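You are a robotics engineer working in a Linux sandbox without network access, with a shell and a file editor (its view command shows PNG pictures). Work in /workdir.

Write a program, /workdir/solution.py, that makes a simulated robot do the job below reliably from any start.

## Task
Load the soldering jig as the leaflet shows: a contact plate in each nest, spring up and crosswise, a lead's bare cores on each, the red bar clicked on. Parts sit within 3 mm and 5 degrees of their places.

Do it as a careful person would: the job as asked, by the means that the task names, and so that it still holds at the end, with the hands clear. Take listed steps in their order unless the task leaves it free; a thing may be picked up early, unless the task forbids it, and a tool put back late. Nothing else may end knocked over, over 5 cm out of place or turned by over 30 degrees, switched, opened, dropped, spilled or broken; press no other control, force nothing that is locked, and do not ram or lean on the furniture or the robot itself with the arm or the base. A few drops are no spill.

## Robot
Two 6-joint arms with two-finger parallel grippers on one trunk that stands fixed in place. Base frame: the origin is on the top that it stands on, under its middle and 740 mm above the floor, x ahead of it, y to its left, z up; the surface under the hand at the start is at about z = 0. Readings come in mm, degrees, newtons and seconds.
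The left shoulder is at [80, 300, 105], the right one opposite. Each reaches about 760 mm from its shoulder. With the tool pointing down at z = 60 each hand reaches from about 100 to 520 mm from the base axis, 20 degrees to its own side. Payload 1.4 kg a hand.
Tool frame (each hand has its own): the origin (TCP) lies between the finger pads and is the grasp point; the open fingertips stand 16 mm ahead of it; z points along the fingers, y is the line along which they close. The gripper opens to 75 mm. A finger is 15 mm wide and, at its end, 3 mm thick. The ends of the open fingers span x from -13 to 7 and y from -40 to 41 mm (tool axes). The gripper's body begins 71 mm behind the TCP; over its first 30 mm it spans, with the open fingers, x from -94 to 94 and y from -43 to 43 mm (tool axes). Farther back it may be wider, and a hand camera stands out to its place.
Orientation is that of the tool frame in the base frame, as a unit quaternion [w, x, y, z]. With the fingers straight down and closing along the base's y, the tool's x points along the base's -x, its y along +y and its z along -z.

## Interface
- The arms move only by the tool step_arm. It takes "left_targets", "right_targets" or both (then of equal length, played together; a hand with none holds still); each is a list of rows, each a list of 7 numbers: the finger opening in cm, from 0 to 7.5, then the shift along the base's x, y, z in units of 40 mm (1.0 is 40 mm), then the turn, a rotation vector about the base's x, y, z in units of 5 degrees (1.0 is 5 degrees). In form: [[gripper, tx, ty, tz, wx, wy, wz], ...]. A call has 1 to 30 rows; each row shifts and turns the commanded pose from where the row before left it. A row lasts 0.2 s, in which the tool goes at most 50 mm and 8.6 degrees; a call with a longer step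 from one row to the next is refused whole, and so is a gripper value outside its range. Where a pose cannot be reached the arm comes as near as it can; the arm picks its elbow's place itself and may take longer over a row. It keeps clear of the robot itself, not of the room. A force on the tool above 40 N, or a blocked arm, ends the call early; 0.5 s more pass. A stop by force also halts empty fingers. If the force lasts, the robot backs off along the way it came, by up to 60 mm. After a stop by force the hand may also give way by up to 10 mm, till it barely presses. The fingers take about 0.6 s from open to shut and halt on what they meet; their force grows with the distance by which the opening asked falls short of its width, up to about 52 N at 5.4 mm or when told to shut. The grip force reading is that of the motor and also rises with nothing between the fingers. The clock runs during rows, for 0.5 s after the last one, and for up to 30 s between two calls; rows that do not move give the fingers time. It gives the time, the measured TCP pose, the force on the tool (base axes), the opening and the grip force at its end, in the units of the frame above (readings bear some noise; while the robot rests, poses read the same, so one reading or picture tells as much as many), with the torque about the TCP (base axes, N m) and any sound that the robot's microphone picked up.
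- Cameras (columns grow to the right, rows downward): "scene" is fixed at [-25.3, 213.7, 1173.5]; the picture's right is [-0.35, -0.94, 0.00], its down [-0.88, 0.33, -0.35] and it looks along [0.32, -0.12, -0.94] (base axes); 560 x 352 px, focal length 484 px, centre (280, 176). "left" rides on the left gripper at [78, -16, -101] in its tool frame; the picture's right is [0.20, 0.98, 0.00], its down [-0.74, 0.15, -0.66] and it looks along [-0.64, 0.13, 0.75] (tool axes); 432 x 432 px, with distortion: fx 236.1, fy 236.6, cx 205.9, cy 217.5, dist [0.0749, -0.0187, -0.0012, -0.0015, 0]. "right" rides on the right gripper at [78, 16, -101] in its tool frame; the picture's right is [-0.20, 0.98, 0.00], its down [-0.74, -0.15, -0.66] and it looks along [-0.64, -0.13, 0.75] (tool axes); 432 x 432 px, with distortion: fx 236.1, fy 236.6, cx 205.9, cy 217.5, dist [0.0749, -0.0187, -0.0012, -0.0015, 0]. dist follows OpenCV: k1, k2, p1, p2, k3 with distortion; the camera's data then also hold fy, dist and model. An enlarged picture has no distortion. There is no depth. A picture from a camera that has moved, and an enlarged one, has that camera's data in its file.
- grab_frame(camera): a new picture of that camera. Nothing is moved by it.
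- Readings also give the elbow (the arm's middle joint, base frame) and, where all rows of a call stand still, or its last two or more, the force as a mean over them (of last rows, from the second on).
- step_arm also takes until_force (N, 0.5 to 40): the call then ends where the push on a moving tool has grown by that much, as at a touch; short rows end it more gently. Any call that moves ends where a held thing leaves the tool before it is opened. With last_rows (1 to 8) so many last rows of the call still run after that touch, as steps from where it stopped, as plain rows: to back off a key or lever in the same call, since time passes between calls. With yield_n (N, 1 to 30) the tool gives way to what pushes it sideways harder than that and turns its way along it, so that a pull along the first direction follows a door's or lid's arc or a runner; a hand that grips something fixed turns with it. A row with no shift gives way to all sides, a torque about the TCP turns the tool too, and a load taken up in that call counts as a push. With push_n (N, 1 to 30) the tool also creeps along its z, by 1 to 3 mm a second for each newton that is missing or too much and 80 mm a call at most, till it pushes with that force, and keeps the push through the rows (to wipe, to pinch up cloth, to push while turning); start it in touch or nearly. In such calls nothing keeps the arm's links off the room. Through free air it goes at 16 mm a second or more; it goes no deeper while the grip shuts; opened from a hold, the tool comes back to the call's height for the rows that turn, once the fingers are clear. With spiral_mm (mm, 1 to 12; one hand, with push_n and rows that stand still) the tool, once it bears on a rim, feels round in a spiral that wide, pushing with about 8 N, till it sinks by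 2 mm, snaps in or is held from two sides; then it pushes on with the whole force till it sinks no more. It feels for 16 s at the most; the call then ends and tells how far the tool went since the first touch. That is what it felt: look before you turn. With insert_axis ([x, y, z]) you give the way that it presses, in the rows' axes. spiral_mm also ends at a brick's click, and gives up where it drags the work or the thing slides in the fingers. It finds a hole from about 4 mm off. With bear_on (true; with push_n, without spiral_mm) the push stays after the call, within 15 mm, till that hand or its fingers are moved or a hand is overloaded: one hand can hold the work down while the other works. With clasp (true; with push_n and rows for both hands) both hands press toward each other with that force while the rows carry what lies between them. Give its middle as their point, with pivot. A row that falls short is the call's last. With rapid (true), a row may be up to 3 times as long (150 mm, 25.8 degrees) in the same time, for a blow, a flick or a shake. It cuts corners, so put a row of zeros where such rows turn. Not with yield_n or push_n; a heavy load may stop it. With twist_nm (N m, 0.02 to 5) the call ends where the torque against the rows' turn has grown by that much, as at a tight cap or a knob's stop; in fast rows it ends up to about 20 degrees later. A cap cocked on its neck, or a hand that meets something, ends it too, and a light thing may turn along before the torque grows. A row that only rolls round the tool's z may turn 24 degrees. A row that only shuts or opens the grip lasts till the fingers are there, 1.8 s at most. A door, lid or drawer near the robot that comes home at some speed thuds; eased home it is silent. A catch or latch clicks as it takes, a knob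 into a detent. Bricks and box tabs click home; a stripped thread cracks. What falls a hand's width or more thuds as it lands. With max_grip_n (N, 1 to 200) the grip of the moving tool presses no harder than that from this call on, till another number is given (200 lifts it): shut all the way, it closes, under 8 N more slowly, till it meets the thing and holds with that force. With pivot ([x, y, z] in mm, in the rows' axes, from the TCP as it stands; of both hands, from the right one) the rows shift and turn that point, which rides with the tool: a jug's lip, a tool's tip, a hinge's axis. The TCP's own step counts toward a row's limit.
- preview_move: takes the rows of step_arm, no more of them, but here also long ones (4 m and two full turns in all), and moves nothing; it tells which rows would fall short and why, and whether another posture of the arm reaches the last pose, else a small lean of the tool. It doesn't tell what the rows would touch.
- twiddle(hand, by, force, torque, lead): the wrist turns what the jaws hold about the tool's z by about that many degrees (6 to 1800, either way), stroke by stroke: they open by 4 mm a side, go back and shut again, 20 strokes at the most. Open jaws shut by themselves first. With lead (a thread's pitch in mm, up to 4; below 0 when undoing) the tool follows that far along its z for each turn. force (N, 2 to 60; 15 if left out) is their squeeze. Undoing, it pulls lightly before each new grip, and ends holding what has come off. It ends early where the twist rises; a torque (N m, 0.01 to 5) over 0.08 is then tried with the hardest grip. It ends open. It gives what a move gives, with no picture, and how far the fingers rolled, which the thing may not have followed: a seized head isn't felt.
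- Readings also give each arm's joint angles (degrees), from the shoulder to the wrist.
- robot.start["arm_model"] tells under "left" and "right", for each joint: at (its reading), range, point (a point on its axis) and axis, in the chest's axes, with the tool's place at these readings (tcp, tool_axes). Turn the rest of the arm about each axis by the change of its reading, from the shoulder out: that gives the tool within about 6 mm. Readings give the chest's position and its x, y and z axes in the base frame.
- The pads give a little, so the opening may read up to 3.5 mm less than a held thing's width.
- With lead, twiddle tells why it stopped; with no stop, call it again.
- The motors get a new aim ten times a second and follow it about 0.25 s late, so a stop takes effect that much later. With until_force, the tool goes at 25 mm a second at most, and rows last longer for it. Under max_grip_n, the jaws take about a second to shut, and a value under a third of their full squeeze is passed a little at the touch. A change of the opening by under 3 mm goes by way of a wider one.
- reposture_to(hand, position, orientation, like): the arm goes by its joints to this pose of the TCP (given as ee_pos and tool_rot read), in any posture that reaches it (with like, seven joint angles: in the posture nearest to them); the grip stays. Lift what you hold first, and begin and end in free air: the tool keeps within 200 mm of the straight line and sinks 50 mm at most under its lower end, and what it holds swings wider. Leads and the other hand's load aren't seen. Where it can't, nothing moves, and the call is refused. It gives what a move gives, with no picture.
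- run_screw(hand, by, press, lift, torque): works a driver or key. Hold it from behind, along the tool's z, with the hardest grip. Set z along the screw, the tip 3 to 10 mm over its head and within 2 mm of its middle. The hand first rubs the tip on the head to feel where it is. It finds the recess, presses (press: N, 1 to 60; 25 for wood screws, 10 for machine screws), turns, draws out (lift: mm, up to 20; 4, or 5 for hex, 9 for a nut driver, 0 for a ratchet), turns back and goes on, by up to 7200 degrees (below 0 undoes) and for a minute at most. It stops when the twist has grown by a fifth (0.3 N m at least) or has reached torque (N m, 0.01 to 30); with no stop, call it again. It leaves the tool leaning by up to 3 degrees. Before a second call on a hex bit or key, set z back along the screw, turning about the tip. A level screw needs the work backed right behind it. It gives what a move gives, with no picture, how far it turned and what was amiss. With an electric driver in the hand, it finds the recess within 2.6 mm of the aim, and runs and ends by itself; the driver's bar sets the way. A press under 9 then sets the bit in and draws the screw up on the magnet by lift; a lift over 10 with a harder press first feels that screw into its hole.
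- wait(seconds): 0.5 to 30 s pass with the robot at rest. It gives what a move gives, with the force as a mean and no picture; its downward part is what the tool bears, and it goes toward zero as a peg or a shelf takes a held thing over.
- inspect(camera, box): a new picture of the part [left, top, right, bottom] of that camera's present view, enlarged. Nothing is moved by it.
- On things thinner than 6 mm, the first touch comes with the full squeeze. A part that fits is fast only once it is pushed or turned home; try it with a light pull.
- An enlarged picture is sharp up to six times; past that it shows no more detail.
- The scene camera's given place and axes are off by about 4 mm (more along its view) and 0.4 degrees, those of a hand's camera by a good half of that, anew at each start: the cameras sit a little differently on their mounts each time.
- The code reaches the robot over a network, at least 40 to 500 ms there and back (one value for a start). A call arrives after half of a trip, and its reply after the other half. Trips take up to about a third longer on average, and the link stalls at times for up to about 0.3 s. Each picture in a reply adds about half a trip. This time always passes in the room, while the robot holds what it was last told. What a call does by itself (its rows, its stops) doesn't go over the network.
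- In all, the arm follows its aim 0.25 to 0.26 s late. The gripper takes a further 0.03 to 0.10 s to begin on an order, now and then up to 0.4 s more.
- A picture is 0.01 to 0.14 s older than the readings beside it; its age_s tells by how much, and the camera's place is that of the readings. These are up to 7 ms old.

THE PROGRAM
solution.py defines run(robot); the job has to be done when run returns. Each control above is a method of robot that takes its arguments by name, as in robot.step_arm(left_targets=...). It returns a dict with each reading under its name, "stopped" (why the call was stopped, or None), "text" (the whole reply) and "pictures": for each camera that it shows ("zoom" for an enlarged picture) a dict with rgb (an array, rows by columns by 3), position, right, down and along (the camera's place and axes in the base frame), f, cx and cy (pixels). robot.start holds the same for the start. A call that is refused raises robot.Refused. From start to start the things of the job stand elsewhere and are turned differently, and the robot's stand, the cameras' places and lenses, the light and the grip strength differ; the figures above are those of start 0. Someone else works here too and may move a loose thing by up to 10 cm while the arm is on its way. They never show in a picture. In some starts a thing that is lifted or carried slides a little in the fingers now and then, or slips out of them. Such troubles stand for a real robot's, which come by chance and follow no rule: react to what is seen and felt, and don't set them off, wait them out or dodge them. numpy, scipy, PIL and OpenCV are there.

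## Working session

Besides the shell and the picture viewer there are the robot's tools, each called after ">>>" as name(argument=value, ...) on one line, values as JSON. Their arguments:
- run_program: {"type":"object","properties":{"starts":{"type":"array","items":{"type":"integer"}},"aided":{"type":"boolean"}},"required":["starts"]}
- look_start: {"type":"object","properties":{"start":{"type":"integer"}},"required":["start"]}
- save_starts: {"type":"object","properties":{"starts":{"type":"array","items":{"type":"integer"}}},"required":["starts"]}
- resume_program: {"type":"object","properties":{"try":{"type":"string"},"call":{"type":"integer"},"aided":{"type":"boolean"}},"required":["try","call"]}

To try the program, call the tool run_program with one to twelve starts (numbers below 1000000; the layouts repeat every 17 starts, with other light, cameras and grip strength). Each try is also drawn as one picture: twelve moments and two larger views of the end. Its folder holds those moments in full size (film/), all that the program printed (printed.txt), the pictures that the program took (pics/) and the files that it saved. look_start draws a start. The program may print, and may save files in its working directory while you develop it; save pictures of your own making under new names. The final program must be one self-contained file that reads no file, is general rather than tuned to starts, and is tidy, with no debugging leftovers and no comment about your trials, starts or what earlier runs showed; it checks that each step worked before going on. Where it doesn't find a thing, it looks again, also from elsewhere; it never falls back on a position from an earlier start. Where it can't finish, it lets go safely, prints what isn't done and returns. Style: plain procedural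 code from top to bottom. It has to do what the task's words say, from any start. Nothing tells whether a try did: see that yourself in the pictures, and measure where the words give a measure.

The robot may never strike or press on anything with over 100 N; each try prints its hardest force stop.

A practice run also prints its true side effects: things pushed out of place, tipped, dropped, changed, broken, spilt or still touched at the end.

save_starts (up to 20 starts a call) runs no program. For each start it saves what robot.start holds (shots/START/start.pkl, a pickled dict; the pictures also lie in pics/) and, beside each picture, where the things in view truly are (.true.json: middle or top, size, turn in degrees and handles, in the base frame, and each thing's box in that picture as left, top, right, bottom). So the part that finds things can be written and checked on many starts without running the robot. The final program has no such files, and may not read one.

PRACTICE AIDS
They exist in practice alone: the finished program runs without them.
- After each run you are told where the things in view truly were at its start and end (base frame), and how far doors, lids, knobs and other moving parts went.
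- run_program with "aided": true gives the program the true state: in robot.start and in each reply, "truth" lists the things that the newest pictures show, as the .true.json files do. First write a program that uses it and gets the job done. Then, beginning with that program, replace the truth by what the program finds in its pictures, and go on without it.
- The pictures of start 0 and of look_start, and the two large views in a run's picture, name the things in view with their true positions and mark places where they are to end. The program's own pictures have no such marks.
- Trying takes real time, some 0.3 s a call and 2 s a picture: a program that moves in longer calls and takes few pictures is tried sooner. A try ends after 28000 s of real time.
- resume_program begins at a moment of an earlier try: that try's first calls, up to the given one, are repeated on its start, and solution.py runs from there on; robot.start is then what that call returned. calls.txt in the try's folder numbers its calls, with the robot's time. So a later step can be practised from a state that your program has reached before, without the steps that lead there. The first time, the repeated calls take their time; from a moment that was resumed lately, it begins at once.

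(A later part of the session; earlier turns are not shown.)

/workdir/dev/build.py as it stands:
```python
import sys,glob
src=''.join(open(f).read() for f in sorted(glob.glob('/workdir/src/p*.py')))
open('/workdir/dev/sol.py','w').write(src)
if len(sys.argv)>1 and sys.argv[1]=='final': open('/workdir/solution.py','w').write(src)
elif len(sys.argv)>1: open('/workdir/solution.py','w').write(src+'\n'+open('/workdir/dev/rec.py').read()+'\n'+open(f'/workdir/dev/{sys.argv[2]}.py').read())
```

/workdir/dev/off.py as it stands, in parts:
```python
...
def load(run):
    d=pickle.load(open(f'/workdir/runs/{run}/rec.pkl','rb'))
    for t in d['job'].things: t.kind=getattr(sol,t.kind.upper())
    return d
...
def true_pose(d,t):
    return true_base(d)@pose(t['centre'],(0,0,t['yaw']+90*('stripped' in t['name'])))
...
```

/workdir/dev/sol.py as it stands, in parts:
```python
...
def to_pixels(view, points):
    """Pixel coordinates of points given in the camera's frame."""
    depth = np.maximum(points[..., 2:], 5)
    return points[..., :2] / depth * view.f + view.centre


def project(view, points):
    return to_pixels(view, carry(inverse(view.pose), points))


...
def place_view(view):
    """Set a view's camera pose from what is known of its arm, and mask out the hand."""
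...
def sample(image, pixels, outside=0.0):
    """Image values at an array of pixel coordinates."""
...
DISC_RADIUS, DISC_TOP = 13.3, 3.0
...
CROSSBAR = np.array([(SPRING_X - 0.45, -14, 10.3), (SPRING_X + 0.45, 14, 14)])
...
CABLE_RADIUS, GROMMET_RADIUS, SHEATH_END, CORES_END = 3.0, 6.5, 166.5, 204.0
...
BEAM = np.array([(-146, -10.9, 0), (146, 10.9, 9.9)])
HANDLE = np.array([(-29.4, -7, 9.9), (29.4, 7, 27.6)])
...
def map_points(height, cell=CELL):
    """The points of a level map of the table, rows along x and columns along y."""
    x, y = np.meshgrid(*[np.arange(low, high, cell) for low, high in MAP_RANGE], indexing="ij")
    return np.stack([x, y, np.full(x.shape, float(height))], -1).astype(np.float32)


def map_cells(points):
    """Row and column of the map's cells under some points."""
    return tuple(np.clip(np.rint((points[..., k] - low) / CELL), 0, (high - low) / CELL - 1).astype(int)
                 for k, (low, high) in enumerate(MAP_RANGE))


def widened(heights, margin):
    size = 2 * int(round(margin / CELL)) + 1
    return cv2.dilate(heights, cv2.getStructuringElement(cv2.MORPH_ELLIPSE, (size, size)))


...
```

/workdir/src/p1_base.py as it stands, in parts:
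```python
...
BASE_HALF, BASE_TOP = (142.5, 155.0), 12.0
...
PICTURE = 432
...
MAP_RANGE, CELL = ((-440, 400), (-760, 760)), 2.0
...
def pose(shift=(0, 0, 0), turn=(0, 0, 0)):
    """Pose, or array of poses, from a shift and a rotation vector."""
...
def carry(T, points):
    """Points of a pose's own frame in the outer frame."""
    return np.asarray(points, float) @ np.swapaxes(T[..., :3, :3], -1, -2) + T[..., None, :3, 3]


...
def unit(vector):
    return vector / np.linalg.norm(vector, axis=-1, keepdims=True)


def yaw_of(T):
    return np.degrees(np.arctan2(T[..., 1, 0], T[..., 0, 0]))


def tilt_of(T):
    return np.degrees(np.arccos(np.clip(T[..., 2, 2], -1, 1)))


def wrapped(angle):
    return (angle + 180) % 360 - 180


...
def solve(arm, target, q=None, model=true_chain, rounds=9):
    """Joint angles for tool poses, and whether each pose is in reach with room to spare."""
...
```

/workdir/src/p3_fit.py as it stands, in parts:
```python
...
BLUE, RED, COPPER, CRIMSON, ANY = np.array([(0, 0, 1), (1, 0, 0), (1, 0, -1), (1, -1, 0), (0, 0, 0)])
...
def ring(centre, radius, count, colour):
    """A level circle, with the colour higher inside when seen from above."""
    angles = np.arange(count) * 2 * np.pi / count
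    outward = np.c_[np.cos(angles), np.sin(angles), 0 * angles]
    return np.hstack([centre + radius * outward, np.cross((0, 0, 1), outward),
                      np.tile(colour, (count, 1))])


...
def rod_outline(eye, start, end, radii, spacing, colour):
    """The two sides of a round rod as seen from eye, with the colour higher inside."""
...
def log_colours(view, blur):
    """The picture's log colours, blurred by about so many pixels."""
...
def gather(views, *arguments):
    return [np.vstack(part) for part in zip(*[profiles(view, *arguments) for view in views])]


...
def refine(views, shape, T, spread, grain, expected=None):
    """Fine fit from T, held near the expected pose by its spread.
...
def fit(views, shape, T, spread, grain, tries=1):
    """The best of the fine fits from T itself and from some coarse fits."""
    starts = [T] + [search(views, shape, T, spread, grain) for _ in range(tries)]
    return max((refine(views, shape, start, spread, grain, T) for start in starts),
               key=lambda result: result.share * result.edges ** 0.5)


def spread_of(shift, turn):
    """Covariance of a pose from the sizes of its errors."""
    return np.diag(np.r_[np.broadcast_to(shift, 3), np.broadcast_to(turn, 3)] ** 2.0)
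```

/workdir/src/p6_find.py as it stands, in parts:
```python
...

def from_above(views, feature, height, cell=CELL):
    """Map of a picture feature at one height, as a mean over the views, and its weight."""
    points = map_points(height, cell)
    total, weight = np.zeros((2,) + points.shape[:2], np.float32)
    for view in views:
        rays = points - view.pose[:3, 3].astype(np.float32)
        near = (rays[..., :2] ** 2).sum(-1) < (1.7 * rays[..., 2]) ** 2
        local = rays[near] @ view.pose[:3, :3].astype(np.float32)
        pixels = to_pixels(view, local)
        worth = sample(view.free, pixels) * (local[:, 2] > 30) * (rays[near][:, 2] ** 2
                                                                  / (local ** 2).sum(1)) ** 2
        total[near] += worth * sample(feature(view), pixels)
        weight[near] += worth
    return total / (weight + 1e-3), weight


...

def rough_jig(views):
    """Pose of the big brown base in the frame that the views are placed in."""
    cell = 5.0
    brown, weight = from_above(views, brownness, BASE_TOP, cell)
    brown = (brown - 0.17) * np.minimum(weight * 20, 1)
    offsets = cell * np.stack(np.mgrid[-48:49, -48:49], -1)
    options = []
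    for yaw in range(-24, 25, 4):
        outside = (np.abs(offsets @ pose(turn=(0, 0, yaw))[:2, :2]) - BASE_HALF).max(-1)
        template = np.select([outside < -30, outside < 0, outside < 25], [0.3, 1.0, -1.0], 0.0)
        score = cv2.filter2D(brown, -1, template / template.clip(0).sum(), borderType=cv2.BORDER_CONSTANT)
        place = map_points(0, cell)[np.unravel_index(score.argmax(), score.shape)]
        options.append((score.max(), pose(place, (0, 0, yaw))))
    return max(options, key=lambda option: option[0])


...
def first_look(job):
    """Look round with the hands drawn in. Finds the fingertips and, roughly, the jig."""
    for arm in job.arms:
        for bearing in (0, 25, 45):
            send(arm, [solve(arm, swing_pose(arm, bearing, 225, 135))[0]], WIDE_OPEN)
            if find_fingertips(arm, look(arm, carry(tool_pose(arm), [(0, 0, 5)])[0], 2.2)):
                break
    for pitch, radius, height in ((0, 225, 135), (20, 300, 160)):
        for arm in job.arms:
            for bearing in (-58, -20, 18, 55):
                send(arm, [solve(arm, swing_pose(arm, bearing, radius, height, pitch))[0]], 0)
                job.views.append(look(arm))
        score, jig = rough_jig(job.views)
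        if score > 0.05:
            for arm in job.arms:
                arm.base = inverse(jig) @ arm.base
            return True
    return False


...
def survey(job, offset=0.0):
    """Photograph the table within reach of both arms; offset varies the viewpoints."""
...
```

View /workdir/tmp/m.png

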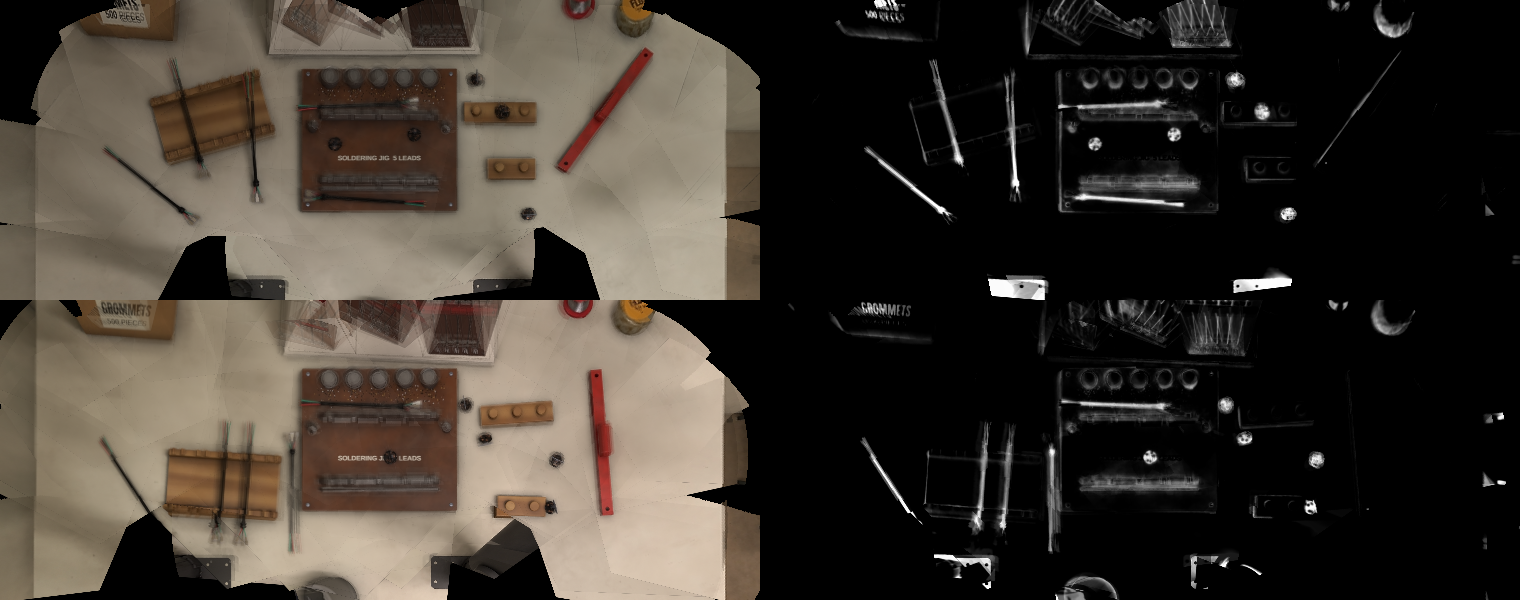

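```bash
cd /workdir
python3 - <<'E'
p='/workdir/src/p6_find.py'; s=open(p).read()
i=s.index("def from_above"); j=s.index("def rough_jig")
s=s[:i]+'''def features(view):
    """How black, how bright red and how brown each pixel of a view is, from 0 to 1."""
    if "features" not in view.maps:
        colours = log_colours(view, 1)
        warmth = colours[..., 0] - colours[..., 1]
        warmth -= min(np.percentile(warmth[view.free > 0], 10), 0.15)
        hollow = cv2.morphologyEx(colours[..., 0], cv2.MORPH_BLACKHAT, np.ones((61, 61)))
        black = np.clip(2 * hollow - 0.8, 0, 1) * np.clip(1.4 - 4 * warmth, 0, 1)
        view.maps["features"] = np.dstack([black, 4 * warmth - 2.4, 2.5 * warmth]).clip(0, 1)
    return view.maps["features"]


def from_above(views, height, cell=CELL):
    """Maps of the three features at one height, as means over the views, and their weight."""
    points = map_points(height, cell)
    total, weight = np.zeros_like(points), np.zeros_like(points[..., :1])
    for view in views:
        eye = view.pose[:3, 3].astype(np.float32)
        near = np.ix_(abs(points[:, 0, 0] - eye[0]) < 1.6 * eye[2], abs(points[0, :, 1] - eye[1]) < 1.6 * eye[2])
        local = (points[near] - eye) @ view.pose[:3, :3].astype(np.float32)
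        if local.size:
            pixels = to_pixels(view, local)
            steepness = (eye[2] - height) ** 2 / (local ** 2).sum(-1)
            worth = (sample(view.free, pixels) * (local[..., 2] > 30) * steepness ** 2)[..., None]
            total[near] += worth * sample(features(view), pixels)
            weight[near] += worth
    return (*np.moveaxis(total / (weight + 2e-3), -1, 0), weight[..., 0])


'''+s[j:]
s=s.replace("brown, weight = from_above(views, brownness, BASE_TOP, cell)\n    brown = (brown - 0.17)","_, _, brown, weight = from_above(views, BASE_TOP, cell)\n    brown = (brown - 0.42)").replace("if score > 0.05:","if score > 0.12:")
open(p,'w').write(s)
p='/workdir/src/p3_fit.py'; s=open(p).read()
s=s.replace('''def spread_of''','''def best_guess(views, shape, guesses, spread, grain, keep=4):
    """The best fine fit from among many guesses at the pose."""
    def support(T):
        strength = gather(views, shape, T, 0 * spread, 1, 2.5 * grain)[0]
        return (np.clip(strength.max(1), 0, 0.15) - 0.03).sum() / (len(strength) + 1) ** 0.5

    return max((refine(views, shape, T, spread, grain) for T in sorted(guesses, key=support)[-keep:]),
               key=merit)


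def merit(result):
    return (result.share - 0.15) * result.edges ** 0.5


def spread_of''').replace("""for start in starts),
               key=lambda result: result.share * result.edges ** 0.5)""","for start in starts), key=merit)")
s=s.replace('''def spread_of(shift, turn):
    """Covariance of a pose from the sizes of its errors."""
    return np.diag(np.r_[np.broadcast_to(shift, 3), np.broadcast_to(turn, 3)] ** 2.0)''','''def spread_of(shift, turn, axes=np.eye(4)):
    """Covariance of a pose from the sizes of its errors along and about the axes of a pose."""
    sizes = np.kron(np.eye(2), axes[:3, :3]) * np.r_[np.broadcast_to(shift, 3), np.broadcast_to(turn, 3)]
    return sizes @ sizes.T''')
open(p,'w').write(s)
E
cat > src/p7_parts.py <<'E'


# ---------------------------------------------------------------------------------------------
# Finding the parts

def match(maps, template, yaws):
    """Best score of a template at each cell, over maps by height and yaws, with height and yaw."""
    offsets = CELL * np.stack(np.mgrid[-80:81, -80:81], -1)
    best = np.zeros((3,) + map_points(0).shape[:2], np.float32)
    for yaw in yaws:
        kernel = template(*np.abs(offsets @ pose(turn=(0, 0, yaw))[:2, :2]).transpose(2, 0, 1))
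        kernel = kernel / np.where(kernel > 0, (kernel > 0).sum(), (kernel < 0).sum())
        for height, image in maps.items():
            score = cv2.filter2D(image, -1, kernel, borderType=cv2.BORDER_CONSTANT)
            better = score > best[0]
            best[0][better], best[1][better], best[2][better] = score[better], height, yaw
    return best


def blot(image, points, margin):
    """Set a map to zero round some points."""
    for row, column in zip(*map_cells(points)):
        cv2.circle(image, (int(column), int(row)), int(margin / CELL), 0, -1)


def spot_parts(job, views):
    """List the parts that the views seem to show, likeliest first, and map the boards."""
    job.things = [thing for thing in job.things if thing.place is not None]
    layers = {height: from_above(views, height) for height in (4, 12, 20, 28)}
    allowed = widened(job.fixed, 8) < 60
    allowed[map_points(0)[..., 1] < TABLE_EDGE] = False
    black = {height: layer[0] * allowed for height, layer in layers.items()}
    red = {12: layers[12][1] * allowed}
    for kind, maps in ((BAR, red), (LEAD, black), (PLATE, black)):
        for thing in job.things:
            for image in maps.values():
                blot(image, carry(thing.pose, thing.kind.points), 7)
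        score, heights, yaws = match(maps, kind.template, kind.yaws)
        for count in range(kind.count + 2):
            cell = np.unravel_index(score.argmax(), score.shape)
            needed = sum(thing.kind is kind for thing in job.things) < kind.count
            if score[cell] < (0.2 if needed else 0.45):
                break
            T = pose(map_points(heights[cell])[cell], (0, 0, yaws[cell])) @ pose(-kind.middle)
            job.things.append(SimpleNamespace(kind=kind, pose=T, place=None, seen_by=None, failures=0,
                                              score=score[cell]))
            blot(score, carry(T, kind.points), 12)
    _, red, brown, weight = layers[20]
    wood = ((brown > 0.4) & (red < 0.3) & (widened(job.fixed, 8) == 0)).astype(np.uint8)
    job.boards = BOARD_TOP * cv2.morphologyEx(wood, cv2.MORPH_OPEN, np.ones((5, 5))).astype(np.float32)
    job.unseen = weight < 0.05


def darkest_spot(view, point):
    """The ray, from the camera, to the middle of the plate-sized dark patch nearest a point."""
    scale = view.f / np.linalg.norm(point - view.pose[:3, 3])
    red = log_colours(view, 2)[..., 0]
    red = np.where(view.free, red, np.median(red))
    dark = cv2.GaussianBlur(red, (0, 0), 16 * scale) - cv2.GaussianBlur(red, (0, 0), 6 * scale)
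    pixels = np.dstack(np.mgrid[:PICTURE, :PICTURE][::-1])
    dark *= np.exp(-((pixels - project(view, [point])) ** 2).sum(-1) / (30 * scale) ** 2)
    pixel = pixels[np.unravel_index(dark.argmax(), dark.shape)]
    return unit(view.pose[:3, :3] @ np.r_[(pixel - view.centre) / view.f, 1])


def locate_plate(views, T):
    """A plate's pose, however it lies: first its disc, then which way that faces and is turned."""
    middle = carry(T, [PLATE.middle])[0]
    normal, pull = 0.02 * np.eye(3), 0.02 * middle
    for view in views:
        ray = darkest_spot(view, middle)
        across = np.eye(3) - np.outer(ray, ray)
        normal, pull = normal + across, pull + across @ view.pose[:3, 3]
    middle, results = np.linalg.solve(normal, pull), []
    for leans in ([(0, 0)], [(yaw, 40) for yaw in range(0, 360, 60)] + [(yaw, 85) for yaw in range(0, 180, 45)]):
        starts = [pose(middle, (0, 0, yaw)) @ pose(turn=(tilt, 0, 0)) @ pose(-PLATE.middle) for yaw, tilt in leans]
        discs = [fit(views, disc_shape, start, spread_of(2.5, (12, 12, 0.1), start), 0.3, 2) for start in starts]
        guesses = [disc.pose @ pose(PLATE.middle, (flip, 0, 0)) @ pose(-PLATE.middle, (0, 0, spin))
                   for disc in sorted(discs, key=merit)[-2:] for flip in (0, 180) for spin in range(0, 360, 10)]
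        results.append(best_guess(views, plate_shape, guesses, spread_of(2, 6), 0.22))
        if results[0].share > 0.6:
            break
    return max(results, key=merit)


def cable_shape(eye):
    return rod_outline(eye, (20, 0, 0), (SHEATH_END - 15, 0, 0), CABLE_RADIUS, 4, -RED)


def locate_lead(views, T):
    """A lead's pose: first the line of its cable, then which end is which, then its roll."""
    T = T @ pose(LEAD.middle)
    centred = lambda eye: cable_shape(eye + LEAD.middle) - np.r_[LEAD.middle, np.zeros(6)]
    T = fit(views, centred, T, spread_of((0.1, 4, 5), (0.1, 4, 2), T), 0.4, 3).pose
    spread = spread_of((2, 1, 1), (15, 1, 0.5), T)
    guesses = [T @ pose((shift, 0, 0), (0, 0, turn)) @ pose(-LEAD.middle)
               for shift in np.arange(-36, 37, 2.5) for turn in (0, 180)]
    T = best_guess(views, lead_shape, guesses, spread, 0.35, 6).pose
    guesses = [T @ pose((shift, 0, 0), (roll, 0, 0)) for shift in (-2, 0, 2) for roll in range(0, 360, 30)]
    return best_guess(views, lead_shape, guesses, spread_of((2, 1, 1), (15, 1, 0.5), T), 0.3)


def locate_bar(views, T):
    return fit(views, bar_shape, T, spread_of((7, 4, 3), (3, 1.5, 1.5), T), 0.35, 4)


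def cloud(*boxes):
    """Points all through some boxes, each given by two corners."""
    return np.vstack([np.stack(np.meshgrid(*[np.linspace(a, b, int((b - a) / 4) + 2)
                                             for a, b in zip(*box)]), -1).reshape(-1, 3) for box in boxes])


PLATE = SimpleNamespace(
    name="plate", count=5, shape=plate_shape, locate=locate_plate, middle=np.array([0, 0, 1.5]),
    template=lambda x, y: np.select([np.hypot(x, y) < 11.5, abs(np.hypot(x, y) - 19) < 3], [1, -1]),
    yaws=[0], points=np.vstack([cloud(CROSSBAR, ((-8, -8, 0), (8, 8, 3))), ring((0, 0, 3), 13, 16, ANY)[:, :3]]),
    hull=np.vstack([ring((0, 0, 0), DISC_RADIUS, 12, ANY)[:, :3], CROSSBAR]))
LEAD = SimpleNamespace(
    name="lead", count=5, shape=lead_shape, locate=locate_lead, middle=np.array([82.0, 0, 0]),
    template=lambda x, y: (x < 86) * np.select([y < 2.5, abs(y - 9) < 2], [1, -1]), yaws=range(0, 180, 3),
    points=cloud(((-38, -10, 0), (-16, 10, 2)), ((-16, -4, 0), (4, 4, 5)), ((4, -2, 0), (208, 2, 3))),
    hull=np.array([(-38, -11, -2), (-38, 11, -2), (0, 0, -6.5), (208, -5, -1), (208, 5, -1)]
                  + [(x, 0, -3) for x in range(20, 200, 20)]))
BAR = SimpleNamespace(
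    name="bar", count=1, shape=bar_shape, locate=locate_bar, middle=np.array([0, 0, 12.0]),
    template=lambda x, y: np.select([(x < 146) & (y < 10), (x < 156) & (y < 22)], [1, -1]),
    yaws=range(0, 180, 3), points=cloud(BEAM, HANDLE),
    hull=np.array([(x, y, 0) for x in np.linspace(-146, 146, 15) for y in (-11, 11)]))
E
sed -i 's/^MAP_RANGE, CELL = .*/&\nTABLE_EDGE, BOARD_TOP = -685.0, 18.0/' src/p1_base.py
cat >> dev/off.py <<'E'
def centre_of(kind,T):
    return carry(T,[{'plate':(0,0,7),'lead':(88.8,0,0),'bar':(0,0,14)}[kind.name]])[0]
def compare(d,kind,T,truth=None):
    c=centre_of(kind,T); L=[t for t in (truth or d['truth']) if {'plate':'contact','lead':'stripped','bar':'bar'}[kind.name] in t['name']]
    t=min(L,key=lambda t:np.linalg.norm(true_pose(d,t)[:3,3]-c)); P=true_pose(d,t)
    return f"{kind.name} at {np.round(P[:3,3]).astype(int)} err {np.round(c-P[:3,3],1)} yaw {wrapped(yaw_of(T)-yaw_of(P)):.0f} tilt {tilt_of(T):.0f}/{t['tilt']}"
E
cat > tmp/a.py <<'E'
import sys; sys.path.insert(0,'/workdir/dev')
from off import *
for run in sys.argv[1:]:
    d=load(run); job=d['job']; V=d['survey']+job.views; t=time.time()
    for a in job.arms: a.fix=np.eye(4)
    for v in d['views']: place_view(v)
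    spot_parts(job,V); print(run,round(time.time()-t,1))
    for th in job.things:
        c=centre_of(th.kind,th.pose); s=''
        C=[vs for t,vs in d['close'] if np.linalg.norm(true_pose(d,t)[:3,3]-c)<30 and th.kind.name in t['name']]
        if C:
            t=time.time(); r=th.kind.locate([vs[0] for vs in C],th.pose); s=f' => {compare(d,th.kind,r.pose).split("err")[1]} share {r.share:.2f} n{r.edges} {time.time()-t:.1f}s'
        print(f'{th.score:.2f}',compare(d,th.kind,th.pose).split('yaw')[0],s)
E
python3 tmp/a.py 017_start0 017_start6 017_start4
```

```text
017_start0 15.6
0.82 bar at [  68 -452   14] err [-6. -2.  0.]   =>  [-6.8 -1.1  6.4] yaw -180 tilt 1/0 share 0.44 n382 0.5s
0.96 lead at [-83 460   5] err [-2.7  5.3 -1. ]   =>  [-2.   6.2  2.4] yaw -0 tilt 5/1 share 0.53 n316 1.2s
0.81 lead at [ 41 379  21] err [-2.4  0.8  7. ]   =>  [0.3 1.9 1.8] yaw -0 tilt 4/0 share 0.51 n316 1.2s
0.76 lead at [-114   30   17] err [-7.6  8.8  3. ]   =>  [-7.6 -3.7  1.3] yaw -1 tilt 2/1 share 0.44 n260 1.1s
0.74 lead at [  1 254  20] err [-0.2  0.4  0. ]   =>  [-1.1  0.3  1.7] yaw -0 tilt 14/7 share 0.45 n316 1.2s
0.56 lead at [73 43 17] err [-9.4  3.8  3. ]   =>  [ -6.8 -21.8 -10.2] yaw -0 tilt 46/1 share 0.36 n270 1.1s
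0.80 plate at [ 133 -192    7] err [-9.   0.   2.5]   =>  [-4.9 37.2  4.2] yaw -28 tilt 41/0 share 0.18 n156 2.6s
0.80 plate at [-141 -300    7] err [-7.   2.   2.5]   =>  [-7.5  0.7  6.8] yaw -1 tilt 6/0 share 0.30 n225 3.7s
0.72 plate at [-141 -300    7] err [-147.    76.    18.5]  
0.68 plate at [  57 -247   25] err [-7.   1.   0.5]   =>  [-6.  -1.3  4.7] yaw 3 tilt 7/0 share 0.29 n227 4.2s
0.65 plate at [-2 89 19] err [-314.   123.    -9.5]  
0.63 plate at [ 16 -70  19] err [-6.   0.  -1.5]   =>  [-7.3  0.7  4.8] yaw 2 tilt 4/0 share 0.29 n228 5.1s
0.60 plate at [-141 -300    7] err [-147.   116.    26.5]  
017_start6 22.4
0.64 bar at [   1 -445   14] err [-7. -1.  0.]   =>  [-6.5 -1.2  1.5] yaw -0 tilt 0/0 share 0.56 n322 0.4s
0.92 lead at [-98 173   5] err [ 0.8  1.  -1. ]   =>  [-13.2  -0.7  -2.4] yaw -0 tilt 13/1 share 0.40 n214 1.2s
0.91 lead at [-90 494   5] err [19.7 17.7 -1. ]   =>  [-0.4  4.4 -0.8] yaw 0 tilt 10/1 share 0.40 n316 1.4s
0.73 lead at [-81 312  21] err [-17.8   2.4  -1. ]   =>  [-0.6  0.7  0.4] yaw 0 tilt 6/0 share 0.41 n316 1.1s
0.69 lead at [-84 266  21] err [-16.8   0.4  -1. ]   =>  [-1.2 -0.3 -0.1] yaw 0 tilt 8/0 share 0.44 n316 1.1s
0.67 lead at [75 37 17] err [-8.6  3.8  3. ]   =>  [-6.7  8.2 -0.4] yaw 0 tilt 25/1 share 0.45 n233 1.2s
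0.52 lead at [75 37 17] err [-169.   -38.2   11. ]  
0.83 plate at [ -32 -357    7] err [-6.   1.   2.5]   =>  [-6.9 -1.   2.6] yaw 0 tilt 2/0 share 0.36 n227 2.6s
0.77 plate at [  82 -173    7] err [-8.  -1.   2.5]   =>  [-6.8 -0.   1.2] yaw 0 tilt 1/0 share 0.38 n224 2.6s
0.77 plate at [-129 -344   12] err [-5.   2.   5.5]   =>  [-6.8 -1.7  2.1] yaw -0 tilt 25/26 share 0.31 n217 2.7s
0.72 plate at [   8 -213    5] err [-4.   1.   4.5]   =>  [-6.9 -0.9  0.7] yaw -2 tilt 145/146 share 0.39 n178 2.6s
0.71 plate at [-28 -21  19] err [-348.   137.     6.5]  
0.65 plate at [-28 -21  19] err [-302.   191.    -9.5]  
0.64 plate at [-28 -21  19] err [-8.  -1.  -1.5]   =>  [-8.4 -0.6 -9.8] yaw 119 tilt 172/0 share 0.28 n175 2.6s
017_start4 16.0
0.75 bar at [   3 -471   14] err [-1.  1.  0.]   =>  [-2.5  1.6  8.6] yaw -179 tilt 3/0 share 0.42 n315 0.4s
0.93 lead at [-110  475    5] err [-10.8   7.7  -1. ]   =>  [-9.5  1.3 -3. ] yaw 0 tilt 7/1 share 0.51 n177 1.1s
0.80 lead at [-56 269  21] err [-3.2  3.4 -1. ]   =>  [-0.4  3.   0.6] yaw 0 tilt 6/0 share 0.53 n202 1.1s
0.79 lead at [-54 222  21] err [-1.2  2.  -1. ]   =>  [-0.7  2.   1.3] yaw -0 tilt 4/0 share 0.39 n316 1.1s
0.78 lead at [-60 410  21] err [-1.2  6.4 -1. ]   =>  [-2.5  1.9  3.6] yaw -0 tilt 8/0 share 0.40 n225 1.1s
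0.78 lead at [-110  475    5] err [-12.8  -8.3  15. ]   =>  [-10.5   1.5  -2.8] yaw 0 tilt 14/1 share 0.51 n177 1.1s
0.77 lead at [-59 363  21] err [-0.2  5.4 -1. ]   =>  [-2.9  2.8  0.8] yaw -0 tilt 9/0 share 0.50 n202 1.1s
0.47 lead at [-54 222  21] err [ -40.  -211.2    7. ]  
0.77 plate at [-108 -341    7] err [-188.  -125.     2.5]  
0.68 plate at [-108 -341    7] err [-4.   1.   2.5]   =>  [-3.  10.2 41.4] yaw -19 tilt 22/0 share 0.12 n190 2.6s
0.62 plate at [-108 -341    7] err [-180.   -97.    26.5]  
0.61 plate at [-21  19  19] err [-319.   -37.    -9.5]  
0.60 plate at [ 109 -302    7] err [-1.   2.   2.5]   =>  [-5.1  3.5  7. ] yaw 0 tilt 2/0 share 0.30 n221 2.6s
0.56 plate at [-21  19  19] err [-7.   1.  -1.5]   =>  [-7.3  0.1  3.5] yaw 0 tilt 1/0 share 0.45 n228 2.6s
0.50 plate at [-21  19  19] err [-271.   -41.    14.5]  
```

```bash
cd /workdir; ls; ls src dev tmp | head -100; wc -l src/*.py dev/*.py
```

```text
dev
pics
runs
shots
solution.py
src
start0
tmp
dev:
__pycache__
build.py
geo.py
mont.py
off.py
rec.py
sol.py
t_cal.py
t_creep.py
t_survey.py
xlib.py

src:
p1_base.py
p2_view.py
p3_fit.py
p4_shapes.py
p5_move.py
p6_find.py
p7_parts.py

tmp:
a.png
a.py
b.py
ba.pkl
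cal.pkl
fing.pkl
m.png
m0.png
m1.png
m2.png
mont.py
o.py
ortho.py
r.py
t.py
t2.py
tr.py
   273 src/p1_base.py
    64 src/p2_view.py
   173 src/p3_fit.py
    98 src/p4_shapes.py
   123 src/p5_move.py
   198 src/p6_find.py
   128 src/p7_parts.py
     5 dev/build.py
   106 dev/geo.py
    11 dev/mont.py
    77 dev/off.py
    26 dev/rec.py
  1057 dev/sol.py
    18 dev/t_cal.py
    17 dev/t_creep.py
    26 dev/t_survey.py
    48 dev/xlib.py
  2448 total
```

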